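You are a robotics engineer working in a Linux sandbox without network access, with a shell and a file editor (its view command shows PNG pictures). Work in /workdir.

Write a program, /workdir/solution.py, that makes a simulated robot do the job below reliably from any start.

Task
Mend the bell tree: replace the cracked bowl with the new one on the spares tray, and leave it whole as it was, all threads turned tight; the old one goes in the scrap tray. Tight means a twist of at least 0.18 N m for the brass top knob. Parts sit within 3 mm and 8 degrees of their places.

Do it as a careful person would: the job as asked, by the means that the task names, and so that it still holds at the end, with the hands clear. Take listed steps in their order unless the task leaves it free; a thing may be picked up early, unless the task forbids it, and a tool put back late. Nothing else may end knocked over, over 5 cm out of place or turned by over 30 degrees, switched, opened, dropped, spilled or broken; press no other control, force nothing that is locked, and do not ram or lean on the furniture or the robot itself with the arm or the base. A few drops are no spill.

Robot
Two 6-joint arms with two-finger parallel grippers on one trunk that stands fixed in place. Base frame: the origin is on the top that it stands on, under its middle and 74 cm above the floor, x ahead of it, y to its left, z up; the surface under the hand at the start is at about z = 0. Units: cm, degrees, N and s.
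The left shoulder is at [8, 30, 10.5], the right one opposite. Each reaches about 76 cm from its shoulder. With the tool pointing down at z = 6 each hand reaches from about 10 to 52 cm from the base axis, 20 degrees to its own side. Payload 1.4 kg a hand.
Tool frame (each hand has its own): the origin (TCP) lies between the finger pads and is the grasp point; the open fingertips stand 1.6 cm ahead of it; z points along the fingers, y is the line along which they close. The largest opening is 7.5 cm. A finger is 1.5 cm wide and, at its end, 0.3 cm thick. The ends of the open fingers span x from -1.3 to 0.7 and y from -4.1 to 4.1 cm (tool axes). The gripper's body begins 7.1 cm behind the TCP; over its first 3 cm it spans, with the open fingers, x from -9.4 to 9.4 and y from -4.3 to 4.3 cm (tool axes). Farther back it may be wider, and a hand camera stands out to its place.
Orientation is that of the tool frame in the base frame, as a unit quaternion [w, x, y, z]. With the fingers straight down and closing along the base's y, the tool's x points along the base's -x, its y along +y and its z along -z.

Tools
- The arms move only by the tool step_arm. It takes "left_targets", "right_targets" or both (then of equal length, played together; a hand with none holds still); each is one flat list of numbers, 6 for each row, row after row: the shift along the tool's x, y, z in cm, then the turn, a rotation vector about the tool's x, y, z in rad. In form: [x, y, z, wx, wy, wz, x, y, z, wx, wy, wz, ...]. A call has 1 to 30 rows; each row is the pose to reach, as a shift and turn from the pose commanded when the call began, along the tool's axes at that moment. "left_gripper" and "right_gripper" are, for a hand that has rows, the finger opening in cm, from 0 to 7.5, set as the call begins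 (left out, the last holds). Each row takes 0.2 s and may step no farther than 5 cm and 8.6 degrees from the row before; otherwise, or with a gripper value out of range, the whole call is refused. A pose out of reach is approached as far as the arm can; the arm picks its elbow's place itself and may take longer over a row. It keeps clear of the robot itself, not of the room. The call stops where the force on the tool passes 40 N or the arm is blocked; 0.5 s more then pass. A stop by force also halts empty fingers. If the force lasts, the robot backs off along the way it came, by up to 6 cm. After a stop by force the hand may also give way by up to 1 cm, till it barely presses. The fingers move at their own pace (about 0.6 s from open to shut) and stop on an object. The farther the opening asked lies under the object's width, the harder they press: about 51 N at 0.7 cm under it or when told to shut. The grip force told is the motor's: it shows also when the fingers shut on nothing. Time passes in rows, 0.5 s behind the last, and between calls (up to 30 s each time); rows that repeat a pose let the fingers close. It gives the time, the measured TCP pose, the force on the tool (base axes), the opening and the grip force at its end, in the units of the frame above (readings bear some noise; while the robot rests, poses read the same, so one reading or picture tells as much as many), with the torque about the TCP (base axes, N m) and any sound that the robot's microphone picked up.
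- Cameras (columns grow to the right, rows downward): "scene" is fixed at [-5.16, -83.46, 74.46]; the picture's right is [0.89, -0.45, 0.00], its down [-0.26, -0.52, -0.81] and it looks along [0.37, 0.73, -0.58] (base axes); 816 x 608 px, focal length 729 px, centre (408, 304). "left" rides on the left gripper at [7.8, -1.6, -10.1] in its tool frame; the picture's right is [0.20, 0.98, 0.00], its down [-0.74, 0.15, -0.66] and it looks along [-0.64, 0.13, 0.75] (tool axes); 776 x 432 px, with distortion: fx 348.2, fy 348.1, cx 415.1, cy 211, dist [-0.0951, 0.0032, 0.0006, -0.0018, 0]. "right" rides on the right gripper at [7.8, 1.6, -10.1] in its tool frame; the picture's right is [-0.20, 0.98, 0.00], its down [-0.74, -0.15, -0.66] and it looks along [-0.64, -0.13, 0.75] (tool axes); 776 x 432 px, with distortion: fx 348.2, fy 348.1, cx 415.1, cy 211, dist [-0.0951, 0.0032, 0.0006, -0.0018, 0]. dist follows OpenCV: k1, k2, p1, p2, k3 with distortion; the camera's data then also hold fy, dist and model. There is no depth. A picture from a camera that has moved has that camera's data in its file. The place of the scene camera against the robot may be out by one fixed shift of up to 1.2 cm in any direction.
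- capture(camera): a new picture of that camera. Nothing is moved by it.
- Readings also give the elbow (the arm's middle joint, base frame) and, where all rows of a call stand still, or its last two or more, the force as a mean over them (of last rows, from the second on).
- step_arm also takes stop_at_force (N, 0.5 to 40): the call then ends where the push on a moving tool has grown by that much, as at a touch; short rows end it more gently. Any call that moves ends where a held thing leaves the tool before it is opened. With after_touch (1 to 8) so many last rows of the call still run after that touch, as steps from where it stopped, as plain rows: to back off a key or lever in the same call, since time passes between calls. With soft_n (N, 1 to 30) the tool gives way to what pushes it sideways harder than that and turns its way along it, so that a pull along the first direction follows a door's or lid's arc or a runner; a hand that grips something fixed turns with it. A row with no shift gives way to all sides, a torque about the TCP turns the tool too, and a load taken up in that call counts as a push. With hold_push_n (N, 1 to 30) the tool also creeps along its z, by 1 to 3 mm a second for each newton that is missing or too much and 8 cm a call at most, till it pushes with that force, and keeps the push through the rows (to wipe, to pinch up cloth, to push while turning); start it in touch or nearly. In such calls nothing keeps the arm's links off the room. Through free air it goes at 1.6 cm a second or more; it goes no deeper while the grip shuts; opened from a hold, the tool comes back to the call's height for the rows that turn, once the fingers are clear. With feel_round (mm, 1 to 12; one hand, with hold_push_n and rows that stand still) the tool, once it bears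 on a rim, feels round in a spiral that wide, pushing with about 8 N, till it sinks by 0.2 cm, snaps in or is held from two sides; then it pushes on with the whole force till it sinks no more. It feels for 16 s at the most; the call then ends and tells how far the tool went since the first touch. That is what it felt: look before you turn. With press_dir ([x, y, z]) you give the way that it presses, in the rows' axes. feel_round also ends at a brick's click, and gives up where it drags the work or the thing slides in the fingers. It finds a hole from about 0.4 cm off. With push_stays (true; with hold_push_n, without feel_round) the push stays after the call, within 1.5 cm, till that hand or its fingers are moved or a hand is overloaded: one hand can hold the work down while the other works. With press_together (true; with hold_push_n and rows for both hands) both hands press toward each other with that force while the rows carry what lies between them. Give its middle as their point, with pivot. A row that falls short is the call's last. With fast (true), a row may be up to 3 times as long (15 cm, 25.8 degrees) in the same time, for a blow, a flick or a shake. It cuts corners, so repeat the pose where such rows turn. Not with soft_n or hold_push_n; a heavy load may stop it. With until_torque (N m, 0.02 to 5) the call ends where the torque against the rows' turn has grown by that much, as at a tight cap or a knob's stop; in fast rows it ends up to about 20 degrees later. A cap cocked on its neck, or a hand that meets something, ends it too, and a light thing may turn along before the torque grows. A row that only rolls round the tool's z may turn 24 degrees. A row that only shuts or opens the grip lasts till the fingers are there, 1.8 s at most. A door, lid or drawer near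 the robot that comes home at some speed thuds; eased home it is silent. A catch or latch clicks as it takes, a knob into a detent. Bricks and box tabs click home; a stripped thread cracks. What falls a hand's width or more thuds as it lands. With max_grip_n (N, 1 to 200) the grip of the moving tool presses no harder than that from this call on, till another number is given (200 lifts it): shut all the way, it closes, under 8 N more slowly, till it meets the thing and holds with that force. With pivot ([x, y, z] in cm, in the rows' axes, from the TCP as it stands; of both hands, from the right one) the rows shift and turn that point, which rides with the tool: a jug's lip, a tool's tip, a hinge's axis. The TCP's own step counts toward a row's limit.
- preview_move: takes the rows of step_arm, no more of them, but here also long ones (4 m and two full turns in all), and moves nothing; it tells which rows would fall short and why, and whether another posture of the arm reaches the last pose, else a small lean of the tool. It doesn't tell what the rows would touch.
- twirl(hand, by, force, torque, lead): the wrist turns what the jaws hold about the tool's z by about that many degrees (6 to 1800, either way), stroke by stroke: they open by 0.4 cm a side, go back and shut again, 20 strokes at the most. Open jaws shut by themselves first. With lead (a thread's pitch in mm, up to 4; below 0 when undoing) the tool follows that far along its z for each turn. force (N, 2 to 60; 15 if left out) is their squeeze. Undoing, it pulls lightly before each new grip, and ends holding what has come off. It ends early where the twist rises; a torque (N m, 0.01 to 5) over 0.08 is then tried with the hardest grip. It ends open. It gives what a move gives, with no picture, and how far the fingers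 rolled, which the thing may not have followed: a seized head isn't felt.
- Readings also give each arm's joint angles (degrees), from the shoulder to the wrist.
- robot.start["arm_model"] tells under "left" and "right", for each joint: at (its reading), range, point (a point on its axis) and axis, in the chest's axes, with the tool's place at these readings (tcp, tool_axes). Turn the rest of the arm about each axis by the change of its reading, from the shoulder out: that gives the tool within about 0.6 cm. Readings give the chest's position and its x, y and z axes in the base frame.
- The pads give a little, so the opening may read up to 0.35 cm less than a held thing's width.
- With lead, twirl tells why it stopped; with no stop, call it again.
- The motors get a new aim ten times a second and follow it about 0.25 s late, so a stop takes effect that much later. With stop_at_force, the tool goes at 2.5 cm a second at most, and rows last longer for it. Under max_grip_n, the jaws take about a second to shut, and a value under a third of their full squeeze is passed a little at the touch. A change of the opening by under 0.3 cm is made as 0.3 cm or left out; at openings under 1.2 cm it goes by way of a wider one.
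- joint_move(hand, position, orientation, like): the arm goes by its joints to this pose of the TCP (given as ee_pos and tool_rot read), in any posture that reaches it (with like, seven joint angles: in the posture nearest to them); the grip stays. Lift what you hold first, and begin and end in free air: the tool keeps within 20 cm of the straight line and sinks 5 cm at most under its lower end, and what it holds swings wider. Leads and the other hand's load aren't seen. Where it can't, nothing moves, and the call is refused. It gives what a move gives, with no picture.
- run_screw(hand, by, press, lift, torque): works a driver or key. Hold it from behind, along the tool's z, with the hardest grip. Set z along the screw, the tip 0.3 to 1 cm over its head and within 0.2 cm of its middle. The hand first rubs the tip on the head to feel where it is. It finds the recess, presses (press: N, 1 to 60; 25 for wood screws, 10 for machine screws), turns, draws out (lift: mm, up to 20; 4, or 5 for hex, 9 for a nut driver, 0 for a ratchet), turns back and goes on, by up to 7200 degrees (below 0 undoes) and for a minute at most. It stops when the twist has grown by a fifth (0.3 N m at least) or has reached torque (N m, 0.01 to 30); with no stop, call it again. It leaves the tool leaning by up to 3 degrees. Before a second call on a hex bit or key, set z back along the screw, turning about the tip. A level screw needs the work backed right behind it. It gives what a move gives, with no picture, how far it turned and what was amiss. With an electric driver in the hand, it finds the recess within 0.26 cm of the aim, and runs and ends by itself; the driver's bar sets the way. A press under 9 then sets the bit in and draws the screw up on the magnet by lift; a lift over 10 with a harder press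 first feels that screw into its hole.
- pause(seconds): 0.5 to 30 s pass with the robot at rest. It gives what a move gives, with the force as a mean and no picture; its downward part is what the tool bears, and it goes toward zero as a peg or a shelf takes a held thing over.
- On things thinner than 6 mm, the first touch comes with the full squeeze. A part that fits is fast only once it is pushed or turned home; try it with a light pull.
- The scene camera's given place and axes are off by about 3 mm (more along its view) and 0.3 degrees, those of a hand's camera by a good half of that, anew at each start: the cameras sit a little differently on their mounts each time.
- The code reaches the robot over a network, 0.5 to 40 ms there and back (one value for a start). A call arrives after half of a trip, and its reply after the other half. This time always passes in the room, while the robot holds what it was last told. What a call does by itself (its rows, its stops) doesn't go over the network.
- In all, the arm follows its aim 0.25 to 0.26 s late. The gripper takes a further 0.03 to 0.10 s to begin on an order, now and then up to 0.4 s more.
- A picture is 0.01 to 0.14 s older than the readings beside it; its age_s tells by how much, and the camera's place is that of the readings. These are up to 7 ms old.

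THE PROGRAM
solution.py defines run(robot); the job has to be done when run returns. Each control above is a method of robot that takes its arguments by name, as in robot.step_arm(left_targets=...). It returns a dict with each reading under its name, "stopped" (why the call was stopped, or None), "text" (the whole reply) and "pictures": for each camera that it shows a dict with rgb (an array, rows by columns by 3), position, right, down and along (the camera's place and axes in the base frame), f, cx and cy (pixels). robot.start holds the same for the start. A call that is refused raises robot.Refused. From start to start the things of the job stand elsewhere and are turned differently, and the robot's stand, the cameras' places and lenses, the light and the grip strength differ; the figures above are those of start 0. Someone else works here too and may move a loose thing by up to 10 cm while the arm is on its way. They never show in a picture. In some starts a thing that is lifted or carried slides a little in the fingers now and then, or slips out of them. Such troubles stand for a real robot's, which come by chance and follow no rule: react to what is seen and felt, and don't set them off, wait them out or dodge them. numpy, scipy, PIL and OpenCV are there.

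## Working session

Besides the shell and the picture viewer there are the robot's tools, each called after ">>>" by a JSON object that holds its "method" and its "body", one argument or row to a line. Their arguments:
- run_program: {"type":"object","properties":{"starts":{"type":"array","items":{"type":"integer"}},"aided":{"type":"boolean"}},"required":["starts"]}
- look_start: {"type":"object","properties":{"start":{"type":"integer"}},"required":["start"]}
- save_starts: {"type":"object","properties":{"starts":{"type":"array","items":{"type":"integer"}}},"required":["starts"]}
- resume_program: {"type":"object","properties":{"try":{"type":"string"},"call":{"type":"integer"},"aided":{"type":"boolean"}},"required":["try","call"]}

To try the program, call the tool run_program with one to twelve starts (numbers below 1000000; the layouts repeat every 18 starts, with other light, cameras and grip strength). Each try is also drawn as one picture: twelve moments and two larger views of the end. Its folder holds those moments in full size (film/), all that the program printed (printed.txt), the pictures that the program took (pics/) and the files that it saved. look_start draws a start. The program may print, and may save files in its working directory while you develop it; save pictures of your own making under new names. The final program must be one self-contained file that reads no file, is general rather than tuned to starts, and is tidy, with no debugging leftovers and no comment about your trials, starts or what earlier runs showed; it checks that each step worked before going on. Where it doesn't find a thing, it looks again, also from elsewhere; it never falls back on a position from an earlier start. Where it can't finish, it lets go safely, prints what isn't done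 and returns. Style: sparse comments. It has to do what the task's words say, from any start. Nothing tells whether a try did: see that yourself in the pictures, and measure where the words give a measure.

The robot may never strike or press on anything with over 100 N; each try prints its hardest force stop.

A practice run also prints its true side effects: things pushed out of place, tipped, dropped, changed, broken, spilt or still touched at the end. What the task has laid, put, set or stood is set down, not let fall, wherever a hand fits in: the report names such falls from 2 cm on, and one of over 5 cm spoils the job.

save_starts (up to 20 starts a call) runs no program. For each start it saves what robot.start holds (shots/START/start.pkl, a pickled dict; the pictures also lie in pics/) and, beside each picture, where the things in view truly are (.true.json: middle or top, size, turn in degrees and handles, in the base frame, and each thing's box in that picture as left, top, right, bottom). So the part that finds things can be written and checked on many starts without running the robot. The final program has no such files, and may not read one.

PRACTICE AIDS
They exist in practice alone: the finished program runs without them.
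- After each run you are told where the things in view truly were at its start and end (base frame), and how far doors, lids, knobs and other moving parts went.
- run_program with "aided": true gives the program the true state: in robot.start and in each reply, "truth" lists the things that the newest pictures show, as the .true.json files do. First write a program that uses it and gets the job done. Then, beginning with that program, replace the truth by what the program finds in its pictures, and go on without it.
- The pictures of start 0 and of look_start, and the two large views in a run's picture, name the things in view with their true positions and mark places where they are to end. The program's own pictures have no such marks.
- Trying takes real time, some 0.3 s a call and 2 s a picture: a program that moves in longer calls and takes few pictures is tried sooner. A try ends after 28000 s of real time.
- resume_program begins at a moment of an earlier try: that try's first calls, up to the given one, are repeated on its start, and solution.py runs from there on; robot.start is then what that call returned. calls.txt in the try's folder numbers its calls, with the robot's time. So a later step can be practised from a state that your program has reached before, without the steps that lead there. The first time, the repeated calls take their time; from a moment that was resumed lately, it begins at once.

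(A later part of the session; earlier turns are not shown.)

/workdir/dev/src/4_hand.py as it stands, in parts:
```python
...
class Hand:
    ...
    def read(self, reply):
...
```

```bash
cd /workdir/dev; sed -n 1,400p src/5_job.py
```

```text
GRIP = 30
TIGHT = 0.18
LOOKOUTS = [(20, 0), (27, 35), (27, 70), (20, -45), (34, -5), (36, 45), (33, -40), (36, -70), (20, 100)]


def sure(fit, score=0.5, hue=0.25):
    return fit.score > score and fit.hue > hue


def bare(view, spot):
    colour, seen = view.tint_at('table', spot + disc(3, 0.5))
    return seen.mean() > 0.5 and (colour[seen] > 0.5).mean() > 0.9


def off_middle(tray, P):
    return np.abs((P - tray.p) @ spin(tray.yaw))[..., :2].max(-1)


class Mender:
    def __init__(self, robot):
        self.robot = robot
        self.left, self.right = Hand(robot, 'left'), Hand(robot, 'right')
        self.stack = make_stack()
        self.parts, self.spots = list(self.stack), []
        self.spares = self.scrap = self.cracked = None
        self.shine = np.zeros(6)

    def other(self, hand):
        return self.right if hand is self.left else self.left

    def neighbours(self, part):
        return [other for other in self.parts if other is not part and other.place is not None]

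    # Finding things

    def scene(self):
        view = View(self.robot.capture(camera='scene')['pictures']['scene'])
        DEV.shot(None, view)  #DEV
        return view

    def sweep(self, hand, first=()):
        """Pictures of the table, taken one by one as they are asked for."""
        side = np.sign(hand.shoulder[1])
        return filter(None, map(hand.look_at, list(first) + [hand.shoulder + r * heading(side * yaw) for r, yaw in LOOKOUTS]))

    def tree_guesses(self):
        yield spot_tree(self.scene(), self.stack)
        for hand in (self.left, self.right):
            yaw = -55 * np.sign(hand.shoulder[1])
            hand.foot = None
            hand.travel(hand.shoulder + 17 * heading(yaw) + (OVER_TREE + 2) * UP, attitude(yaw, 40))
            yield spot_tree(hand.look(), self.stack)
        yield spot_tree(self.scene(), self.stack)

    def fit_tree(self, hand, height, reach):
        view = hand.look()
        if hand.part:
            view.hide_part(hand.part, *hand.loaded())
        wide = dict(depths=np.arange(-reach, reach + 0.1), rolls=(-0.06, 0, 0.06)) if reach > 1.5 else dict(sway=0.02)
        fit = locate(view, tree_shape(self.stack, height), hand.foot + height * UP, 'tree', reach, **wide)
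        fit.view = view
        DEV.fit('tree', fit)  #DEV
        return fit if sure(fit, 0.55, 0.15) and angle(fit.axis, UP) < 12 else None

    def face_tree(self, hand, R, z):
        places = [hand.foot + z * UP - back * ahead(R) for back in (6, 4, 2, 0)]
        hand.travel(next((p for p in places if hand.fits(p, R)), places[-1]), R)

    def find_tree(self, hand):
        for guess in self.tree_guesses():
            if guess is not None:
                hand.foot = guess
                self.face_tree(hand, attitude(hand.bearing(guess), 36), OVER_TREE + 1.5)
                fit = self.fit_tree(hand, 15, 4)
                if fit:
                    self.left.foot = self.right.foot = fit.p * FLAT
                    return
        raise Trouble('the bell tree was not found')

    def calibrate(self, hand, poses):
        """Finds the joints' offsets from views of the tree, which must stand upright and in one place in all."""
        def misfit(x):
            out = [x[:6] / 0.03, (x[6:] - guess) / 1.5]
            for q, p, axis in sights:
                here, turned = hand.chain(q + x[:6])[:2]
                out += [(here + turned @ p - np.r_[x[6:], 15]) / 0.08, (turned @ axis)[:2] / 0.008]
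            return np.concatenate(out)

        guess, sights = hand.foot[:2], []
        for turn, back, z, lean in poses:
            yaw = hand.bearing(hand.foot) + turn
            p, R = hand.foot + z * UP - back * heading(yaw), attitude(yaw, lean)
            if not hand.fits(p, R):
                continue
            hand.travel(p, R)
            fit = self.fit_tree(hand, 15, 2 if sights else 4)
            if fit:
                sights.append((hand.q, hand.R.T @ (fit.p - hand.p), hand.R.T @ fit.axis))
                if z < ROD_TOP:
                    self.note_shine(fit.view, fit.p - 15 * fit.axis, fit.axis)
                x = least_squares(misfit, np.r_[hand.offsets, guess], loss='soft_l1').x
                hand.set_offsets(x[:6])
                hand.foot = np.r_[x[6:], 0]
                DEV.log('calib', np.degrees(x[:6]), x[6:], np.sqrt(np.mean(misfit(x)[8:] ** 2)))  #DEV
        if len(sights) < 2:
            raise Trouble('the %s hand got no clear view of the tree' % hand.side)

    def note_shine(self, view, foot, axis):
        """The cracked bowl is tarnished: darker and greener than the sound ones."""
        shine = np.full(6, np.nan)
        for i, bowl in enumerate(self.stack[1:12:2]):
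            P = surface(bowl.shape[0][1:4], foot + bowl.seat * axis, axis)
            out = (P - P.mean(0)) * FLAT
            uv = view.project(P[out @ unit((view.C - foot) * FLAT) > 0.5 * np.linalg.norm(out, axis=1)])
            u, v = np.rint(uv[view.sees(uv)]).astype(int).T
            if len(u) > 40:
                shine[i] = np.log(np.mean(view.rgb[v, u] @ [1.0, 0, -1]).clip(1))
        if np.isfinite(shine).sum() >= 3:
            self.shine += np.nan_to_num(shine - np.nanmedian(shine))
        DEV.log('shine', shine, self.shine)  #DEV

    def find_tray(self, hand, tray, near=None):
        guess = near or spot_tray([self.scene()], tray)
        for view in self.sweep(hand, [guess.p] if guess else []):
            views = [view]
            fit = spot_tray(views, tray)
            if fit and fit.score < 0.55:
                views += filter(None, [hand.look_at(fit.p)])
                fit = spot_tray(views, tray)
            if fit:
                DEV.log(tray.name, fit)  #DEV
                return fit, views[-1]
        raise Trouble('the %s was not found' % tray.name)

    def free_spots(self, count):
        """Places on the bare table, well apart, for the left hand; of the nearest ones, the farthest comes first."""
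        hand = self.left
        spots = np.array([hand.shoulder + r * heading(yaw) for r in (26.5, 34.5, 42.5) for yaw in range(-10, 91, 3)])
        spots = spots[apart(spots, hand.foot) > 18]
        spots = spots[np.argsort(apart(spots, hand.foot) + apart(spots, hand.shoulder))]
        cells = spots[:, None] + disc(7, 1)
        table = np.zeros(cells.shape[:2])
        for n, view in enumerate(self.sweep(hand)):
            table = np.maximum(table, view.tint_at('table', cells)[0])
            chosen = []
            for spot in spots[(table > 0.5).mean(1) > 0.97 - 0.03 * max(n - 4, 0)]:
                if all(norm(spot - other) > 7.9 for other in chosen):
                    chosen.append(spot)
            if len(chosen) >= count and n >= 2:
                DEV.log('spots', *chosen)  #DEV
                return chosen[count - 1::-1] + chosen[count:]
        raise Trouble('there is no room on the table for the parts')

    def shared_spots(self, part):
        """Places on the bare table that both hands reach."""
        view, foot = self.scene(), (self.left.foot + self.right.foot) / 2
        for spot in sorted((foot + r * heading(yaw) for r in (12, 15, 18) for yaw in range(-120, 121, 15)), key=lambda p: abs(p[1])):
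            if bare(view, spot) and all(self.stance(hand, part, spot) is not None for hand in (self.left, self.right)):
                yield spot

    def floor(self, hand, p):
        if apart(p, hand.foot) < BASE[0][-1, 0]:
            return p * FLAT + BASE[0][-1, 1] * UP
        trays = ((self.spares, SPARES_TRAY), (self.scrap, SCRAP_TRAY))
        return p * FLAT + sum(kind.floor for tray, kind in trays if off_middle(tray, p) < kind.half) * UP

    def leads(self, hand, part):
        """Places where the part may lie, the likeliest first, each with the hand that is to look there."""
        near, size = part.place, part.width * max(part.width, part.height)
        if not part.fell:
            yield hand, near
        for ring in ([0], 11 * np.array([heading(yaw) for yaw in range(0, 360, 60)])):
            for seeker in (hand, self.other(hand)):
                if apart(near, seeker.shoulder) > 50 and seeker is not hand:
                    continue
                self.other(seeker).rest()
                known = [other.place for other in self.neighbours(part)]
                for view in filter(None, map(seeker.look_at, [near + by for by in ring])):
                    view.hide(np.vstack([surface(piece, seeker.foot, UP, 8) for piece in tree_shape(self.stack, 0)[1:]])[::3], 8)
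                    found = [p * FLAT for p, area in blobs(view, part.tint, part.height / 2) if 0.2 < area / size < 1.8]
                    for p in sorted(found, key=lambda p: apart(p, near)):
                        if apart(p, near) < 24 and all(apart(p, k) > 2.5 for k in known):
                            known.append(p)
                            DEV.log('NOTE lead', seeker.side, p)  #DEV
                            yield seeker, p

    # Taking and laying

    def stance(self, hand, part, p, axis=UP):
        """An attitude in which the hand fits in and meets nothing beside the part; a fallen one is met foot first."""
        def cost(R):
            tips = p + grid([-0.7, 0.7], [-part.width / 2 - 0.8, part.width / 2 + 0.8]) @ spin(course(ahead(R))).T
            room = [apart(tips, other.place).min() - other.width / 2 - 1.5 for other in self.neighbours(part)]
            for tray in (self.spares, self.scrap):
                rim = off_middle(tray, tips)
                room.append(4.8 - rim.max() if off_middle(tray, p) < 5.3 else np.abs(rim - 5.8).min() - 1)
            return angle(ahead(R), p * FLAT - hand.shoulder) / 90 + angle(R[:, 2], -axis) / 20 - 3 * np.minimum(room, 0).sum()

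        yaws = hand.bearing(p) + np.arange(-105, 106, 15) if abs(axis[2]) > 0.9 else course(axis) + np.array([0, 180])
        leans = (LEAN, 41, 50) if axis[2] > 0.9 else (48, 40, LEAN, 0, -20, -38)
        options = sorted((attitude(yaw, lean) for yaw in yaws for lean in leans), key=cost)
        for room in (7.0, 4.0):
            for at, R in (grip_pose(p, part, R) for R in options):
                if hand.fits(at, R, room) and hand.fits(at - 1.5 * ahead(R) + 2.5 * UP, R, room):
                    return R
        return None

    def fit_lying(self, hand, part, p, reach, axis=UP):
        fit = locate(hand.look(), part.shape, p - part.under(axis), part.tint, reach, axis,
                     np.arange(-int(reach), reach + 0.1), sway=0.02)
        fit.place = fit.p + part.under(axis)
        DEV.fit(part.name, fit)  #DEV
        return fit if sure(fit, 0.5, 0.4) and abs(fit.place[2] - p[2]) < 1.3 else None

    def hover(self, hand, part, p, axis):
        R = self.stance(hand, part, p, axis)
        if R is not None:
            hand.travel(*grip_pose(p + 3.5 * UP - 1.5 * ahead(R), part, R), grip=7.5)
        return R is not None

    def how_it_lies(self, hand, part, p):
        """The axis of a fallen part, from a look from aside and one from close by."""
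        views = [hand.look_at(p, (55, -55, 30, -30, 0)), self.hover(hand, part, p, UP) and hand.look()]
        if not any(views):
            return UP
        axis = fit_fallen([view for view in views if view], part, p).axis
        DEV.log('NOTE lies', axis, DEV.true(part.kind))  #DEV
        if axis[2] > 0.9:
            return UP
        return -axis if part.kind in ('spacer', 'collar') and axis @ (p - hand.shoulder) > 0 else axis

    def find(self, hand, part):
        """Brings an open hand over the part, and gives that hand and the part's axis."""
        for seeker, p in self.leads(hand, part):
            p = self.floor(seeker, p)
            axis = self.how_it_lies(seeker, part, p) if part.fell else UP
            for _ in range(3):
                fit = self.hover(seeker, part, p, axis) and self.fit_lying(seeker, part, p, 3, axis)
                if not fit:
                    break
                if apart(fit.place, p) < 1.2:
                    part.place = fit.place
                    return seeker, axis
                p = self.floor(seeker, fit.place)
        if part.fell:
            raise Trouble('%s was not found within reach' % part.name)
        part.fell = True
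        return self.find(hand, part)

    def grasp(self, hand, part, foot, axis=UP):
        hand.fingers(0, wait=3, max_grip_n=GRIP)
        hand.carry(part, foot - hand.R[:, 1] * (hand.R[:, 1] @ (foot - hand.p)), axis)
        return hand.holds(part)

    def lift(self, hand, part, axis):
        """Takes up the part that the hand hovers over; tells whether it came."""
        p, R = part.place, hand.aim[1]
        hand.follow([grip_pose(p + 3 * UP, part, R), grip_pose(p + 0.6 * UP, part, R)], pace=1.5,
                    grip=part.width + (1.0 if self.floor(hand, p)[2] else 1.8))
        fit = self.fit_lying(hand, part, p, 0.9, axis)
        if fit:
            hand.settle(*grip_pose(fit.place + (0.2 - part.bite) * (axis[2] < 0.9) * UP, part, R), tries=2)
            if self.grasp(hand, part, fit.p, axis) and hand.shift(3.5 * UP, pace=1.5) and hand.holds(part):
                return True
            part.fell = True
            hand.fingers(part.width + 1.8, wait=2)
        hand.move(*grip_pose(p + 4 * UP, part, R))
        return False

    def pick_up(self, hand, part):
        for _ in range(9):
            seeker, axis = self.find(hand, part)
            if self.lift(seeker, part, axis):
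                if seeker is hand and (axis[2] > 0.9 or part is self.cracked):
                    part.place, part.fell = None, False
                    return
                with suppress(Lost):
                    self.lay_out(seeker, part, seeker is not hand)
                self.other(hand).rest()
        raise Trouble('%s could not be picked up' % part.name)

    def fit_held(self, hand, part):
        """Looks how the part sits between the fingers."""
        if not hand.holds(part):
            raise Lost
        view = hand.look()
        p, axis = hand.loaded()
        fit = locate(view, part.shape, p, part.tint, 0.7, axis, sway=0.06)
        if not sure(fit, 0.68):
            fits = [locate(view, part.shape, p, part.tint, 1.5, rot(tip * hand.R[:, 1]) @ axis, (-1, 0, 1))
                    for tip in (-0.5, -0.25, 0, 0.25, 0.5)]
            fit = max([fit] + fits, key=lambda f: f.score - angle(f.axis, axis) / 300)
        DEV.fit('held', fit)  #DEV
        if sure(fit):
            hand.carry(part, fit.p, fit.axis)
        view.hide_part(part, *hand.loaded())
        return view

    def landing(self, hand, part, spot, yaws):
        """The pose in which the held part comes closest to standing on the spot, or None."""
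        def cost(pose):
            tilt = angle(pose[1] @ hand.load[1], UP) * (part is not self.cracked)
            return max(tilt - topple, 0) / 3 + tilt / 10 + pose[2] + angle(ahead(pose[1]), heading(yaws[0])) / 200 \
                + abs(angle(pose[1][:, 2], -UP) - LEAN) / 100

        topple, poses = np.degrees(np.arctan(part.width / part.height)) - 8, []
        for R in (attitude(yaw, lean) for yaw in yaws for lean in range(-68, 50, 4)):
            p = spot - part.under(R @ hand.load[1]) - R @ hand.load[0]
            short = max(-ground_clearance(p, R), 0)
            poses.append((p + short * UP, R, short))
        return next(((p, R, short) for p, R, short in sorted(poses, key=cost)[:40]
                     if hand.fits(p + 3 * UP, R, 5) and hand.fits(p, R, 5)), None)

    def set_down(self, hand, part, spot, yaws):
        landing = self.landing(hand, part, spot, yaws)
        if not landing:
            return False
        p, R, short = landing
        DEV.log('landing', p, course(ahead(R)), angle(R[:, 2], -UP), short, angle(R @ hand.load[1], UP))  #DEV
        if norm(rotvec(R @ hand.aim[1].T)) > 0.3:
            hand.travel(p + 4 * UP, R)
        hand.follow([(p + UP, R), (p + 0.4 * UP, R), (p, R)], pace=1.5)
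        for _ in range(0 if short else 4):
            if hand.p[2] - hand.aim[0][2] < 0.3:
                hand.shift(-0.3 * UP)
        foot, axis = hand.loaded()
        part.place, part.fell = (foot + part.under(axis)) * FLAT + spot * UP, short > 0.5 or angle(axis, UP) > 20
        if not hand.holds(part):
            raise Lost
        hand.move(hand.p, grip=part.width + 1.4, wait=3)
        hand.shift(3.5 * UP, pace=1.5)
        part.fell = part.fell or not self.fit_lying(hand, part, part.place, 1.5)
        return True

    def lay_out(self, hand, part, shared=False):
        taken = [other.place for other in self.neighbours(part)]
        for spot in self.shared_spots(part) if shared or hand is self.right else self.spots:
            R = self.stance(hand, part, spot) if all(apart(spot, p) > 6 for p in taken) else None
            if R is not None:
                part.place = spot
                hand.travel(*grip_pose(spot + 4 * UP, part, R))
                yaws = np.r_[course(ahead(R)), hand.bearing(spot) + np.array([85, -85])]
                if bare(self.fit_held(hand, part), spot) and self.set_down(hand, part, spot, yaws):
                    return
        raise Trouble('there is no room to lay %s down' % part.name)

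    def discard(self, hand, part):
        for _ in range(4):
            spot = self.scrap.p + SCRAP_TRAY.floor * UP
            R = self.stance(hand, part, spot)
            if R is None:
                break
            hand.travel(*grip_pose(spot + 4 * UP - 1.5 * ahead(R), part, R))
            fit = fit_tray([self.fit_held(hand, part)], SCRAP_TRAY, self.scrap.p, 1)
            DEV.log('scrap', fit)  #DEV
            if fit.score > 0.25 and apart(fit.p, self.scrap.p) < 1.5 and self.set_down(hand, part, spot, [course(ahead(R))]):
                self.scrap, view = self.find_tray(hand, SCRAP_TRAY, self.scrap)
                fit = fit_fallen([view], part, part.place)
                DEV.fit('scrapped', fit); DEV.log('in tray', off_middle(self.scrap, fit.p))  #DEV
                if not sure(fit, 0.45, 0.1) or off_middle(self.scrap, fit.p) > 4.5:
                    raise Lost
                return
            self.scrap = self.find_tray(hand, SCRAP_TRAY, self.scrap)[0]
        raise Trouble('the scrap tray is out of reach')

    # At the tree

    def work_attitude(self, hand):
        """The left hand works about square to the right one, so that their cameras complement each other."""
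        yaw = hand.bearing(hand.foot)
        if hand is self.left:
            yaw = np.clip(self.right.bearing(hand.foot) - 115, yaw, yaw + 15)
        options = [attitude(yaw, lean) for lean in range(LEAN, 50, 2)]
        return next((R for R in options if hand.solve(hand.foot + 25 * UP, R) is not None), options[-1])

    def watch(self):
        hand = self.right
        for turn in (0, -30, -55):
            for back, lean in ((15, 45), (13, 40), (12, 32)):
                R = attitude(hand.bearing(hand.foot) + turn, lean)
                p = hand.foot + 18 * UP - back * ahead(R)
                if norm(p - hand.aim[0]) < 1:
                    return
                if hand.fits(p, R):
                    return hand.travel(p, R, grip=7.5)
        raise Trouble('the right hand finds no place to watch from')

    def sight_tree(self, hand, height, go):
        """Takes up a viewpoint by calling go, and gives the tree's fit; seeks it anew if it is not where it was."""
        for _ in range(4):
            go()
            fit = self.fit_tree(hand, height, 1.2) or self.fit_tree(hand, height, 4)
            if not fit:
                self.find_tree(hand)
            elif apart(fit.p, hand.foot) > 0.8:
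                hand.foot = fit.p * FLAT
            else:
                return fit
        raise Trouble('the tree does not look as it should')
```

```bash
cd /workdir/dev; sed -n 400,760p src/5_job.py
```

```text
    def approach(self, hand):
        return self.sight_tree(hand, ROD_TOP, lambda: self.face_tree(hand, self.work_attitude(hand), OVER_TREE - 0.5))

    def side_view(self, height):
        return self.sight_tree(self.right, height, self.watch)

    def level_of(self, part):
        """The height at which the right hand sees the part on the rod, or None."""
        tree = self.side_view(part.seat)
        upward = unit(np.cross(np.cross(tree.p - tree.view.C, UP), tree.p - tree.view.C))
        fits = [locate(tree.view, part.shape, tree.p, part.tint, 0.3, tree.axis, sway=0.05)]
        if not sure(fits[0], 0.62, 0.35):
            fits += [locate(tree.view, part.shape, tree.p + rise * tree.axis, part.tint, 0.8, tree.axis, rolls=(-0.3, 0, 0.3))
                     for rise in np.arange(0.8, ROD_TOP - part.seat + 0.5)]
        fit = max(fits, key=lambda f: f.score * (0.5 + f.hue))
        DEV.fit('seated', fit)  #DEV
        DEV.log('seat off', part.name, (fit.p - tree.p) @ upward / upward[2], fit.score, fit.hue)  #DEV
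        return part.seat + (fit.p - tree.p) @ upward / upward[2] if sure(fit, 0.5, 0.3) else None

    def trace(self, hand, part):
        """Lets go of the part and looks where it has got to; tells whether that is its seat."""
        was = hand.p * FLAT
        hand.move(hand.p - hand.trim, hand.R, grip=part.width + 1.8, wait=3)
        if part in self.stack:
            self.stack.remove(part)
        level = None
        if apart(was, hand.foot) < 3:
            hand.move(hand.aim[0] * FLAT + max(hand.aim[0][2], OVER_TREE - 0.5) * UP, self.work_attitude(hand))
            level = self.level_of(part)
        if level is None:
            DEV.log('NOTE fell', part.name)  #DEV
            part.place, part.fell = was, True
            return False
        part.place, part.level = None, part.seat if level < part.seat + 0.27 else level
        self.stack.append(part)
        return part.level == part.seat

    def reach_for(self, hand, part):
        """Brings the open fingers round a part on the rod, and gives the place of its foot."""
        for _ in range(3):
            foot, R = self.approach(hand).p * FLAT, self.work_attitude(hand)
            over = grip_pose(foot + (ROD_TOP + 2) * UP, part, R)
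            hand.follow([over, grip_pose(foot + (part.level + 0.3) * UP, part, R)], pace=2.5, grip=part.width + 2.6)
            fit = self.fit_tree(hand, part.level, 1.2)
            if fit:
                hand.settle(*grip_pose(fit.p, part, R), tries=2)
                return fit.p
            hand.move(*over)
        raise Trouble('%s is not to be seen on the tree' % part.name)

    def comes_alone(self, hand, foot):
        """With the top part lifted a little from foot: whether the next one has stayed, rather than cling to it."""
        below, part = self.stack[-2:]
        view = hand.look()
        view.hide_part(part, *hand.loaded())
        stayed, came = (locate(view, below.shape, p + (below.level - part.level) * UP, below.tint, 0.3, sway=0.04)
                        for p in (foot, hand.loaded()[0]))
        DEV.fit('stayed', stayed); DEV.fit('came', came)  #DEV
        return stayed.score * stayed.hue > 0.7 * came.score * came.hue

    def take_off(self, hand, part):
        foot = self.reach_for(hand, part)
        for _ in range(25):
            if not (self.grasp(hand, part, foot) and hand.shift(1.6 * UP, pace=0.9) and hand.holds(part)):
                raise Lost
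            if self.comes_alone(hand, foot):
                if not (hand.move(*grip_pose(foot * FLAT + (ROD_TOP + 1.2) * UP, part, hand.aim[1]), pace=0.9) and hand.holds(part)):
                    raise Lost
                return
            DEV.log('NOTE clings')  #DEV
            hand.shift(-1.6 * UP, pace=0.9)
            hand.fingers(part.width + 1.2, wait=2)
        raise Trouble('%s does not come off alone' % part.name)

    def sight_rod(self, view, tip):
        """Corrects the rod's tip sideways in the picture: by the whole tree, then by the rod itself."""
        top, aside = self.stack[-1], unit(np.cross(tip.p - view.C, UP))
        fit = locate(view, tree_shape(self.stack, ROD_TOP), tip.p, 'tree', 0.6, tip.axis, sway=0.01)
        if not sure(fit, 0.5, 0.15):
            return False
        tip.p = tip.p + aside * (aside @ (fit.p - tip.p))
        rod = raised(rod_shape(max(top.level + top.height, ROD_TOP - 4)), -ROD_TOP)
        fit = refine(view, rod, tip.p, tip.axis, 0.1, 0.002, (1.4, 1, 0.7))
        if fit.score > 0.4:
            tip.p = tip.p + aside * (aside @ (fit.p - tip.p))
        return True

    def sight_hole(self, part, tips):
        """Updates the left hand's load from both cameras, each trusted across its line of sight; False without the rod in view."""
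        left = self.left
        near, far = self.fit_held(left, part), self.right.look()
        foot, axis = left.loaded()
        over = tips[1].p - tips[0].p
        hide_fingers(far, left.p + over, left.R, left.gap, [np.sign((far.C - left.p) @ left.R[:, 1])])
        fit = locate(far, part.shape, foot + over, part.tint, 0.6, axis, sway=0.06)
        far.hide_part(part, fit.p, fit.axis)
        if not any([self.sight_rod(near, tips[0]), self.sight_rod(far, tips[1])]):
            return False
        DEV.fit('far', fit)  #DEV
        sights = [(near, foot, axis, tips[0], 7)] + [(far, fit.p, fit.axis, tips[1], 50)] * int(fit.score > 0.45)
        weight, offsets, tilts = np.zeros((3, 3)), np.zeros(3), np.zeros(3)
        for view, p, a, tip, doubt in sights:
            along = unit(tip.p - view.C)
            W = np.linalg.inv(np.eye(3) + doubt ** 2 * np.outer(along, along) + 9 * np.outer(UP, UP))
            weight += W
            offsets += W @ (p + part.hole * a - tip.p)
            tilts += W @ (a - tip.axis)
        offset, axis = np.linalg.solve(weight, offsets), unit(UP + np.linalg.solve(weight, tilts) * FLAT)
        DEV.log('hole', offset, np.degrees(axis[:2]), 'each', *[p + part.hole * a - t.p for _, p, a, t, _ in sights], 'tips', tips[0].p, tips[1].p, 'TRUE', [t for t in DEV.true(part.kind, 'stand') if t[2][2] > 19 or t[1] > 10])  #DEV
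        left.carry(part, tips[0].p + offset - part.hole * axis, axis)
        return True

    def upright(self, hand):
        """The attitude near the present one that holds the load upright over the rod."""
        R = hand.aim[1]
        tilt = np.cross(R @ hand.load[1], UP)
        options = [rot(k * tilt) @ R for k in (1, 0.7, 0.4) if norm(tilt) > 0.03]
        return next((A for A in options if hand.solve(hand.foot + (ROD_TOP + 1.5) * UP - A @ hand.load[0], A) is not None), R)

    def line_up(self, part, tips):
        """Brings the part's bore just over the rod; False if the rod is not where it was."""
        hand, height = self.left, part.hole + 0.65
        R = self.upright(hand)
        hand.move(tips[0].p + 0.8 * UP - R @ hand.load[0], R, pace=2)
        for n in range(6):
            if not self.sight_hole(part, tips):
                return False
            offset = hand.bore() - tips[0].p
            if n and offset[2] < 0.95 and norm(offset * FLAT) < 0.25 and angle(hand.loaded()[1], UP) < 4:
                break
            if norm(offset * FLAT) < 0.5:
                height = 0.65
            R = self.upright(hand)
            hand.settle(tips[0].p + height * UP - R @ hand.aim[1].T @ (hand.bore() - hand.p), R, tries=1, pace=0.6)
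        return True

    def creep(self, target):
        """Brings the bore down to the target in short steps, steering out the drift that the joints' friction causes."""
        hand = self.left
        for _ in range(10):
            miss = target - hand.bore()
            if miss[2] > -0.08 and norm(miss * FLAT) < 0.05:
                break
            hand.shift(0.8 * miss * FLAT + max(miss[2], -0.17) * UP)
        DEV.log('crept', _, miss, [t for t in DEV.true(hand.part.kind, 'stand') if t[2][2] > 19 or t[1] > 10])  #DEV

    def lower(self, part, by, pace):
        """Lowers the part along the rod, stirring it if it catches; tells whether it got there."""
        hand = self.left
        goal, R = hand.aim[0] - by * UP, hand.aim[1]
        bottom = hand.p[2] - by
        hand.move(goal, pace=pace)
        for radius in (0.25, 0.5):
            if hand.p[2] - bottom > 0.35 and hand.holds(part):
                DEV.log('stir', radius, hand.p[2] - bottom)  #DEV
                hand.follow([(goal + radius * heading(a), R) for a in range(0, 450, 45)] + [(goal, R)])
        if not hand.holds(part):
            raise Lost
        return hand.p[2] - bottom < 0.35

    def thread(self, part, level):
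        """Slides the held part down the rod till its foot is at that level."""
        def to_go():
            return (hand.loaded()[0] - tips[0].p)[2] + ROD_TOP - level

        hand, in_line = self.left, False
        for n in range(15):
            if n % 3 == 0 or not in_line:
                tips = [self.approach(hand), self.side_view(ROD_TOP)]
            in_line = self.line_up(part, tips)
            if in_line:
                self.creep(tips[0].p + 0.2 * UP + min(0.08 * n, 0.16) * heading(137 * n))
                going = self.lower(part, min(to_go() + 0.15, 0.85), 0.25)
                for by in (1.2, 2.5, 2.5, 2.5, 2.5):
                    if going and to_go() > 0.3:
                        going = self.lower(part, min(to_go() + 0.1, by), 0.7)
                DEV.log('over seat', to_go())  #DEV
                if to_go() < 0.35:
                    return
        raise Trouble('%s does not go on the rod' % part.name)

    def put_on(self, hand, part):
        self.thread(part, part.seat + 0.6 * (part.kind == 'knob'))
        if part.kind == 'knob':
            self.screw_down(part)
        if not self.trace(hand, part):
            raise Lost

    # The knob

    def knob_range(self, knob, foot):
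        def fits(turn):
            return self.left.fits(*grip_pose(foot * FLAT + (knob.seat + 1.2) * UP, knob, attitude(yaw + turn, LEAN)))

        yaw = self.left.bearing(foot)
        return [yaw + next(filter(fits, side * np.arange(60, 10, -5)), side * 10) for side in (-1, 1)]

    def swing(self, knob, foot, start, end, step=13):
        return [grip_pose(foot, knob, attitude(yaw, LEAN)) for yaw in np.linspace(start, end, int(abs(end - start) / step) + 2)]

    def regrip(self, knob, foot, yaw):
        """Opens the fingers and swings them back round the knob."""
        hand = self.left
        hand.follow(self.swing(knob, foot, course(ahead(hand.aim[1])), yaw, 20), swing=24, grip=4.2)
        hand.trim = np.clip(hand.trim + 0.4 * (hand.aim[0] - hand.p), -0.6, 0.6) * UP

    def comes_away(self, z):
        """With the hand pulling on the knob: whether it has left the height z."""
        hand = self.left
        if hand.p[2] - z < 0.25:
            return False
        hand.shift(0.5 * UP, pace=0.3)
        DEV.log('rise', hand.p[2] - z)  #DEV
        return hand.p[2] - z > 0.65

    def unscrew(self, hand, knob):
        """Ends with the knob in the hand, clear of the rod."""
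        foot = self.reach_for(hand, knob)
        low, high = self.knob_range(knob, foot)
        undone, turns = 10 * (knob.level - knob.seat), 0
        while turns < 16:
            at = foot + np.clip(turns, 0, max(6 - undone, 0)) / 10 * UP
            self.regrip(knob, at, low)
            z = hand.p[2]
            pull = self.swing(knob, at + 0.7 * UP, high, high) if undone + turns > 4.2 else []
            done = hand.follow([hand.aim] + self.swing(knob, at, low, high) + pull, swing=24, grip=0,
                               max_grip_n=GRIP if 0 < turns < 8 else 200)
            DEV.log('undo', turns, hand.p[2] - z, DEV.true('knob', 'stand'))  #DEV
            if not done or abs(hand.gap - 2.5) > 0.3:
                raise Lost
            if pull and self.comes_away(z):
                hand.carry(knob, at + (hand.p[2] - z) * UP, UP)
                hand.follow(self.swing(knob, at + 1.2 * UP, high, (low + high) / 2))
                return
            turns += (high - low) / 360
        raise Trouble('the knob does not come off')

    def tighten(self, knob, foot, start, end):
        """Turns on step by step, pressing the stand to the table; tells whether the twist has stayed well over TIGHT."""
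        def twist(at, yaw):
            hand.move(*grip_pose(at, knob, attitude(yaw, LEAN)), wait=2)
            DEV.log('tighten', yaw, hand.torque[2], np.degrees(rotvec(hand.R @ hand.aim[1].T)[2]), DEV.true('knob', 'stand'), 'T')  #DEV
            return hand.torque[2]

        hand, yaws, surplus = self.left, np.arange(start - 4, end, -4), 0
        for _ in range(4):
            self.regrip(knob, foot, start)
            friction = max(np.median([twist(foot, yaw) for yaw in yaws[:4]]), 0.03)
            hand.fingers(0, wait=2, max_grip_n=200)
            twists = [0]
            for yaw in yaws[4:]:
                twists.append(twist(foot - 0.4 * UP, yaw) - friction)
                surplus += max(np.median(twists[-3:]) - TIGHT, 0)
                if surplus > 1.2:
                    break
            hand.move(hand.p - hand.trim, hand.R)
            DEV.log('NOTE twist', np.median(twists[-3:]), surplus)  #DEV
            if surplus > 1.2 or np.median(twists) < TIGHT / 2:
                break
        return surplus > 0.6

    def screw_down(self, knob):
        """Starts with the knob held on the rod's end."""
        hand = self.left
        foot = hand.loaded()[0]
        low, high = self.knob_range(knob, foot)
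        hand.move(hand.p - hand.trim, grip=4.2, wait=3)
        turns = misses = 0
        while turns < 10 and misses < 3:
            at = foot - min(0.1 * turns, 0.6) * UP
            self.regrip(knob, at, high)
            hand.fingers(0, max_grip_n=GRIP)
            free = hand.follow(self.swing(knob, at - 0.15 * (turns < 1.5) * UP, high, low)[1:], swing=24, until_torque=0.16)
            turns += max(high - course(ahead(hand.R)), 30) / 360
            misses = 0 if hand.holds(knob) else misses + 1
            DEV.log('do', turns, free, hand.p[2], DEV.true('knob', 'stand'))  #DEV
            start = min(high, (low + high) / 2 + 48)
            if not free and not misses and self.tighten(knob, at, start, max(low, start - 84)):
                return
        raise Lost

    # The job

    def survey(self):
        self.left.anchor()
        self.right.anchor()
        self.find_tree(self.left)
        self.calibrate(self.left, [(0, 2, 25.5, 34), (40, 2, 25, 40), (-45, 2, 25, 42), (-45, 11, 14, 35), (-15, 10, 16, 25)])
        self.spares, view = self.find_tray(self.left, SPARES_TRAY)
        self.spots = self.free_spots(6)
        self.calibrate(self.right, [(0, 14, 19, 42), (-35, 12, 15, 30), (0, 4, 25, 35)])
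        self.scrap = self.find_tray(self.right, SCRAP_TRAY)[0]
        self.watch()
        index = 1 + 2 * int(self.shine.argmin())
        self.cracked, new = self.stack[index], make_stack()[index]
        brass = [patch for patch in blobs(view, 'brass', 1.5) if off_middle(self.spares, patch[0]) < 5]
        new.name, new.place = 'the new bowl', max(brass, key=lambda patch: patch[1], default=[self.spares.p])[0]
        self.parts.insert(index, new)

    def transfer(self, hand, part, deliver):
        """Takes the part from wherever it is and delivers it; starts over if it gets away."""
        for _ in range(7):
            try:
                if part in self.stack:
                    (self.unscrew if part.kind == 'knob' else self.take_off)(hand, part)
                    self.stack.remove(part)
                else:
                    self.pick_up(hand, part)
                return deliver(hand, part)
            except Lost:
                DEV.log('NOTE lost', traceback.format_exc().split('\n')[-4:-3])  #DEV
                self.trace(hand, part)
        raise Trouble('%s keeps getting away' % part.name)

    def steps(self):
        if not self.cracked:  #DEV
            yield 'looking the job over', self.survey  #DEV
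        #FINAL yield 'looking the job over', self.survey
        above = self.parts[self.parts.index(self.cracked) + 1:]
        for part in above[::-1]:
            if self.cracked in self.stack and part in self.stack:  #DEV
              yield 'taking off ' + part.name, self.transfer, self.left, part, self.lay_out  #DEV
            #FINAL yield 'taking off ' + part.name, self.transfer, self.left, part, self.lay_out
        if self.cracked in self.stack:  #DEV
            yield 'scrapping the cracked bowl', self.transfer, self.right, self.cracked, self.discard  #DEV
        #FINAL yield 'scrapping the cracked bowl', self.transfer, self.right, self.cracked, self.discard
        for part in self.parts:
            if part not in self.stack and part is not self.cracked:
                yield 'putting on ' + part.name, self.transfer, self.left, part, self.put_on

    def withdraw(self):
        for hand in (self.left, self.right):
            if hand.part and hand.holds(hand.part):
                with suppress(Trouble, Lost, self.robot.Refused):
                    self.lay_out(hand, hand.part)
            with suppress(Trouble, self.robot.Refused):
                hand.rest()


def run(robot):
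    robot = DEV.wrap(robot)  #DEV
    job = DEV.resume(robot) or Mender(robot)  #DEV
    #FINAL job = Mender(robot)
    if DEV.experiment(job): return  #DEV
    for name, step, *args in job.steps():
        DEV.step(name, job)  #DEV
        try:
            step(*args)
        except (Trouble, robot.Refused) as trouble:
            DEV.log(traceback.format_exc())  #DEV
            print('Not done: %s, and all that follows (%s).' % (name, trouble))
            break
    else:
        print('The bell tree is mended.')
    DEV.step('end')  #DEV
    job.withdraw()
```

```bash
cd /workdir/dev; cat z_dev.py; cat build.sh all.sh; cat fake.py
```

```text
import pickle, time, os, copy, traceback
np.set_printoptions(precision=2, suppress=True, linewidth=200, legacy='1.25')
class Dev:
    def __init__(self):
        self.budget = 400; self.shots = []; self.f = None; self.truth = []; self.tag = ''; self.calls = 0; self.t = 0; self.t0 = time.time()
    def wrap(self, robot):
        dev = self
        class W:
            def __getattr__(s, name):
                f = getattr(robot, name)
                if name in ('start', 'Refused'): return f
                def g(**k):
                    dev.calls += 1
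                    try: r = f(**k)
                    except robot.Refused as e:
                        dev.log('REFUSED', name, e); raise
                    if r.get('truth'): dev.truth = [t for t in r['truth'] if 'centre' in t and 'size' in t]
                    if dev.t == 0: dev.t_step = r.get('time_s', 0)
                    dev.t = r.get('time_s', dev.t)
                    if dev.t - dev.t_step > dev.budget * (2.6 if 'knob' in dev.tag else 1) or os.path.exists('/workdir/dev/STOP'): raise SystemError('budget ' + dev.tag)
                    if name == 'preview_move': dev.log('    preview', r['text'][:300].replace('\n', ' | '))
                    return r
                return g
            def __reduce__(s): return (int, ())
        return W()
    def log(self, *a):
        if self.f is None: self.f = open('log.txt', 'a')
        a = [round(float(x), 2) if isinstance(x, (float, np.floating)) else x for x in a]
        print('[%d %.0f %ds]' % (self.calls, self.t, time.time() - self.t0), *a, file=self.f, flush=True)
    def shot(self, hand, view):
        n = len(self.shots); view.n = n
        self.shots.append(dict(n=n, tag=self.tag, side=hand.side if hand else 'scene', C=view.C, R=view.R, f=view.f, c=view.c, dist=view.dist, truth=self.truth, call=self.calls,
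                               **(dict(p=hand.p, Rt=hand.R, gap=hand.gap, q=hand.q, foot=hand.foot) if hand else {})))
        self.log('  shot', n, hand.side if hand else 'scene', self.tag); self.dump()
    def moved(self, h, aim, reply):
        extra = [l for l in reply['text'].split('\n') if not l.startswith(('time_s', 'left_', 'right_', 'chest', 'left joints allow', 'right joints allow'))]
        self.log('    mv', h.side[0], aim[0], 'err', h.p - aim[0], np.degrees(rotvec(h.R @ aim[1].T)).round(1), 'F', np.array(reply[h.side + '_contact_force']), 'Tz', h.torque[2], 'gap', h.gap, h.squeeze, *extra)
    def fit(self, what, f):
        self.log('  fit', what, f.p, np.degrees(f.axis[:2]).round(1), 'score', f.score, 'hue', getattr(f, 'hue', -1), 'sup', f.support)
    def true(self, *names):
        return [(t['name'][:7], t['size'][1], t['centre'], t['yaw'], t['tilt']) for t in self.truth if any(n in t['name'] for n in names) and not (t['name'] == 'bowl' and t['size'][1] > 5)]
    def step(self, tag, job=None):
        self.tag = tag; self.log('==', tag, self.true('stand', 'knob', 'bowl', 'spacer', 'collar', 'tray'))
        self.t_step = self.t
        if job is not None:
            self.module(); pickle.dump(job, open('ck%d.pkl' % self.calls, 'wb'))
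    def module(self):
        import sys, types
        if __name__ not in sys.modules:
            m = types.ModuleType(__name__); m.__dict__.update(globals()); sys.modules[__name__] = m
    def resume(self, robot):
        if robot.start.get('time_s', 1) == 0: return None
        self.module(); job = pickle.load(open(open('/workdir/dev/RESUME').read().strip(), 'rb'))
        job.robot = job.left.robot = job.right.robot = robot
        self.t_step = 1e9
        if not hasattr(job, 'parts'):
            fresh = make_stack(); job.spots = [p.place * FLAT for p in job.loose if p.place is not None]
            job.parts = sorted(job.stack + job.loose, key=lambda p: p.seat); job.parts.insert(8, job.cracked)
            for p in job.parts:
                f = [f for f in fresh if f.seat == p.seat][0]; p.level, p.fell, p.tilts = p.seat, False, f.tilts
            job.parts[7].place = job.spares.p
        return job
    def experiment(self, job):
        if 'experiment' in globals(): return experiment(job)
    def dump(self):
        pickle.dump(self.shots, open('shots.pkl', 'wb'))
DEV = Dev()
cd /workdir/dev; cat src/[1-7]*.py z_dev.py $1 > ../solution.py
cd /workdir/dev; (python3 fake.py 0 1 2 3 4 5 6 7 8 > /tmp/a.txt 2>&1 &  sleep 1; python3 fake.py 9 10 11 12 13 14 15 16 17 > /tmp/b.txt 2>&1; wait); cat /tmp/a.txt /tmp/b.txt | grep -v "real\|is mended" | cut -c1-150 | uniq | head -${1:-70}
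"""Crude offline stand-in for the robot: ideal kinematics, flat-colour pictures, no physics."""
import sys,json,glob,os
os.system('bash /workdir/dev/build.sh')
exec(compile(open('/workdir/solution.py').read(),'/workdir/solution.py','exec'))
os.makedirs('/tmp/fake',exist_ok=True)
class Fake:
    class Refused(Exception): pass
    def __init__(s,n,events=()):
        s.start=pickle.load(open(f'/workdir/shots/{n}/start.pkl','rb'));T={};s.events=list(events)
        for f in glob.glob(f'/workdir/shots/{n}/pics/*.true.json'):
            for t in json.load(open(f))['things']:
                if 'centre' in t and not (t['name']=='bowl' and t['centre'][2]>2): T[t['name']]=[np.array(t['centre'])*FLAT,t.get('yaw')]
        s.T=T;s.foot=T['bell tree stand'][0];s.t=0;s.n=0
        s.H={k:Hand(s,k) for k in ('left','right')};s.pose={k:h.told for k,h in s.H.items()};s.gap={k:7.5 for k in s.H};s.held={k:None for k in s.H};s.q={k:h.q for k,h in s.H.items()};s.sq={k:0 for k in s.H}
        s.cam={}
        for k,h in s.H.items():
            v=View(s.start['pictures'][k]);s.cam[k]=(h.told[1].T@(v.C-h.told[0]),v.R@h.told[1],h.mount)
        s.parts=make_stack()
        for p in s.parts: p.p=s.foot+p.seat*UP;p.a=UP;p.col=(200,150,40) if p.tint=='brass' else (130,45,38) if p.tint=='red' else (80,44,31)
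        s.parts[7].col=(80,72,30);new=make_stack()[7];new.p=T['bowl'][0]+0.6*UP;new.a=UP;new.col=(200,150,40);new.name='new';s.knob=s.parts[-1];s.parts.append(new)
        s.turns=0;s.Tz=0;s.cmd=dict(s.pose)
    def reply(s,stopped=None,text=''):
        r=dict(stopped=stopped,text=text or (stopped or ''),time_s=round(s.t,1))
        for k in s.H:
            p,R=s.pose[k];r.update({k+'_ee_pos':p,k+'_tool_rot':np.roll(Rotation.from_matrix(R).as_quat(),1),k+'_joint angles':np.insert(np.degrees(s.q[k]),2,0),k+'_finger_gap':s.gap[k],k+'_finger_force':s.sq[k],k+'_torque':[0,0,s.Tz],k+'_contact_force':[0,0,0]})
        return r
    def rest(s,part):
        d=norm((part.p-s.foot)*FLAT)
        if d<0.7:
            if d>0.2 and part.p[2]+part.hole>19.7 and getattr(part,'off',0): return 20.1-part.hole
            return part.seat+(min(s.turns,5.5)*0.109 if part is s.knob else 0)
        for n,z in (('spares tray',.6),('scrap tray',.4)):
            if np.abs(spin(-s.T[n][1])@(part.p-s.T[n][0]))[:2].max()<5.5: return z
        return 2.4 if d<5 else 0
    def low(s,part): return min(surface(pc,part.p,part.a,24)[:,2].min() for pc in part.shape)
    def drop(s,k):
        part=s.held[k][0];s.held[k]=None
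        lim=dict(bowl=80,spacer=30,collar=60,knob=50)[part.kind];t=angle(part.a,UP);mid=part.p+part.a*part.height/2
        fall=s.low(part)-s.rest(part)
        part.a=UP if t<lim else -UP if t>180-lim or part.kind=='bowl' else unit(part.a*FLAT)
        part.p=mid-part.a*part.height/2
        if part.a[2]<-.9 and part.tint=='red': part.p=part.p+part.a*part.height;part.a=UP
        part.p[2]+=s.rest(part)-s.low(part)
        if fall>0.4: print('   fall',part.name,round(fall,1))
    def setgrip(s,k,g):
        p,R=s.pose[k]
        if s.held[k] and g>s.gap[k]: s.drop(k)
        if s.held[k]: return
        for part in sorted(s.parts,key=lambda x:-x.width):
            P=(np.vstack([surface(np.linspace(pc[0],pc[-1],2) if 0 else pc,part.p,part.a,24) for pc in part.shape]+[surface(np.array([(part.width/2,z) for z in np.linspace(0,part.height if part.tint=='red' else .8,6)]),part.p,part.a,24)])-p)@R
            m=(P[:,2]<1.6)&(P[:,2]>-1)&(P[:,0]<.7)&(P[:,0]>-.5-0.8*(1.6-P[:,2]))&(np.abs(P[:,1])<s.gap[k]/2+.1)
            if m.any() and np.ptp(P[m,1])>max(g,.5):
                part.p=part.p-R[:,1]*(P[m,1].max()+P[m,1].min())/2
                s.held[k]=(part,R.T@(part.p-p),R.T@part.a);s.gap[k]=np.ptp(P[m,1])-0.1;s.sq[k]=30;return
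        s.gap[k]=g;s.sq[k]=0
    def ik(s,k,p,R):
        h=s.H[k];q=h.solve(p,R,s.q[k]);c=p+R@CAMERA
        if (norm((c-h.shoulder)*FLAT)<9.5 and c[2]<14) or norm(c*FLAT)<6: return None
        return q
    def preview_move(s,**o):
        k=list(o)[0].split('_')[0];r=np.array(o[k+'_targets']).reshape(-1,6)[-1];p0,R0=s.cmd[k]
        return dict(text='ok' if s.ik(k,p0+R0@r[:3],R0@rot(r[3:])) is not None else 'short')
    def joint_move(s,hand,position,orientation,like):
        s.t+=.8;return s.reply()
    def step_arm(s,**o):
        k=[x for x in o if x.endswith('targets')][0].split('_')[0];rows=np.array(o[k+'_targets']).reshape(-1,6);p0,R0=s.cmd[k]
        assert len(rows)<=30
        f=3 if o.get('fast') else 1;prev=np.zeros(6)
        for r in rows:
            if norm(r[:3]-prev[:3])>5*f or np.degrees(norm(rotvec(rot(r[3:])@rot(prev[3:]).T)))>8.6*f: raise s.Refused('step')
            prev=r
        if k+'_gripper' in o: s.setgrip(k,o[k+'_gripper'])
        s.t+=.55;s.Tz=0
        for r in rows:
            s.t+=.2;p,R=p0+R0@r[:3],R0@rot(r[3:]);q=s.ik(k,p,R)
            if q is None: s.cmd[k]=s.pose[k];print('   OUT OF REACH',k,p,DEV.tag);return s.reply(text='out of reach')
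            s.cmd[k]=p,R;stop=None
            if s.held[k]:
                part,lp,la=s.held[k];was=part.p;part.p,part.a=p+R@lp,R@la;dz=max(0,s.rest(part)-s.low(part))
                if part.p[2]+part.hole>20.2: part.off=1
                elif part.p[2]+dz+part.hole<19.9: part.off=0
                if part is s.knob and norm(was-s.foot-19.2*UP)<.7:
                    d=rotvec(R@s.pose[k][1].T)[2]/2/np.pi;s.turns=np.clip(s.turns+d,0,5.6);s.Tz=(.3 if d<0 else 0)+(.4*(1-s.turns/.06) if s.turns<.06 else 0)+.4*(s.turns==0)
                    if s.turns<5.5: dz=s.rest(part)-part.p[2]
                    if 'until_torque' in o and s.turns<.02: stop='torque'
                p=p+dz*UP;part.p=part.p+dz*UP
            s.pose[k]=p,R;s.q[k]=q
            P=p+np.vstack([PALM,CAMERA,[(-.5,y*s.gap[k]/2,1.6) for y in (-1,1)]])@R.T
            top=max(x.p[2]+x.height for x in s.parts if norm((x.p-s.foot)*FLAT)<1 and not (s.held[k] and s.held[k][0] is x))
            d=np.linalg.norm((P-s.foot)*FLAT,axis=1)
            if np.any((P[:-2,2]<22.5)&(d[:-2]<4.5)) or np.any((P[-2:,2]<top-2.6)&(d[-2:]<2.4)) or P[:,2].min()<-.3: print('   HIT',k,p,DEV.tag)
            for e in s.events:
                if e(s,k): s.events.remove(e);stop=getattr(e,'stop',None);break
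            if stop: s.cmd[k]=s.pose[k];return s.reply(stop)
        return s.reply()
    def capture(s,camera):
        pic=dict(s.start['pictures'][camera]);s.n+=1
        if camera!='scene':
            p,R=s.pose[camera];c,A,m=s.cam[camera];A=A@R.T;pic.update(position=p+R@c,right=A[0],down=A[1],along=A[2])
        v=View(pic)
        if camera!='scene': v.C=v.C-R@m
        im=np.full((v.h,v.w,3),(120,125,120),np.uint8)
        def paint(P,col,line=True):
            if ((P-v.C)@v.R[2]).min()<1 or np.linalg.norm(v.ideal(P),axis=1).min()>1.75: return
            cv2.fillConvexPoly(im,cv2.convexHull(np.rint(np.clip(v.project(P),-3000,3000)*16).astype(np.int32)),col,cv2.LINE_AA,4)
        for g in grid(np.arange(-10,80,5),np.arange(-60,62,5)): paint(g+grid([0,5.2],[0,5.2]),(190,165,130))
        box=lambda n,h,zs:np.array([(x,y,z) for x in np.linspace(-h,h,5) for y in np.linspace(-h,h,5) for z in zs])@spin(s.T[n][1] or 0).T+s.T[n][0]
        paint(box('spares tray',6,(0,1.1)),(170,140,100));paint(box('spares tray',5.3,(.6,)),(60,100,70));paint(box('scrap tray',6,(0,2.5)),(180,50,45));paint(box('blue t-shirt',9,(0,4)),(50,110,140))
        L=[(surface(BASE[0],s.foot,UP),(30,28,25),999)]+[(surface(np.array([(.28,z),(.28,z+.5)]),s.foot,UP,20),(110,110,115),abs(z+.25-v.C[2])+1.3) for z in np.arange(2.6,20,.5)]
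        for part in s.parts:
            for i,pc in enumerate(part.shape):
                P=surface(pc,part.p,part.a);L.append((P,tuple(int(c*(1-.25*((s.parts.index(part)//2+i)%2))) for c in part.col),abs(P[:,2].mean()-v.C[2])+(1.2 if part.kind=='spacer' else 0)))
        for P,col,d in sorted(L,key=lambda x:-x[2]): paint(P,col)
        if camera!='scene':
            hide_fingers(v,p,R,s.gap[camera]);im[cv2.erode(v.hidden,np.ones((5,5)))>0]=(45,43,42)
        pic['rgb']=cv2.GaussianBlur(im,(0,0),.7)
        if SAVE: cv2.imwrite('/tmp/fake/%03d.png'%(s.n-1),pic['rgb'][...,::-1])
        return dict(pictures={camera:pic},text='')
    def report(s):
        bad=[(p.name,p.p.round(1)) for p in s.parts if p is not s.parts[7] and (norm(p.p-s.foot-p.seat*UP)>.3 or p.a[2]<.9)]
        print('  t',round(s.t),'calls',DEV.calls,'pics',s.n,'turns',round(s.turns,3),'scrap',(s.parts[7].p-s.T['scrap tray'][0]).round(1),'bad',bad)
SAVE=True
def go(n,events=()):
    global DEV
    os.chdir('/tmp/fake');DEV=Dev();DEV.f=open(f'log{n}.txt','w');DEV.dump=lambda:0
    r=Fake(n,events);t0=time.time();print('start',n)
    try: run(r)
    except Exception: traceback.print_exc()
    r.report();print('  real',round(time.time()-t0),flush=True)
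if __name__=='__main__':
    for n in sys.argv[1:]: go(int(n))
```

```bash
cd /workdir/dev; cat > p4.py <<'EOF'
exec(open('/workdir/dev/ed.py').read())
H='src/4_hand.py'
EOF
cat ed.py; head -20 p3.py
```

```text
def sub(f,a,b,n=1):
    s=open('/workdir/dev/src/'+f).read()
    assert s.count(a)>=1,('missing',a)
    assert n==0 or s.count(a)==n,('count',s.count(a),a)
    open('/workdir/dev/src/'+f,'w').write(s.replace(a,b))
def redef(f,name,new):
    """replace method/function `name` by the text new"""
    import re
    s=open('/workdir/dev/src/'+f).read()
    m=re.search(r'^( *)def %s\('%name,s,re.M);ind=len(m.group(1))
    e=re.search(r'^ {0,%d}\S'%ind,s[m.end():][s[m.end():].index('\n'):],re.M)
    end=len(s) if not e else m.end()+s[m.end():].index('\n')+e.start()
    body=s[m.start():end];trail=body[len(body.rstrip('\n')):]
    open('/workdir/dev/src/'+f,'w').write(s[:m.start()]+(new.strip('\n')+trail if new.strip() else '')+s[end:])
exec(open('/workdir/dev/ed.py').read())
G,P,V,H,J='1_geo.py','2_parts.py','3_vis.py','4_hand.py','5_job.py'
sub(G,"from types import SimpleNamespace","from contextlib import suppress\nfrom types import SimpleNamespace")
sub(G,"def grid(",'''def ahead(R):
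    return np.cross(R[:, 1], UP)


def grid(''')
sub(G,"def ramp(",'''def disc(radius, step):
    cells = grid(*[np.arange(-radius, radius + 0.01, step)] * 2)
    return cells[np.linalg.norm(cells, axis=1) <= radius]


def apart(P, Q):
    return np.linalg.norm((P - Q) * FLAT, axis=-1)


def ramp(''')
s=open('src/'+P).read()
s=s[:s.index('class Part:')]+'''class Part:
```

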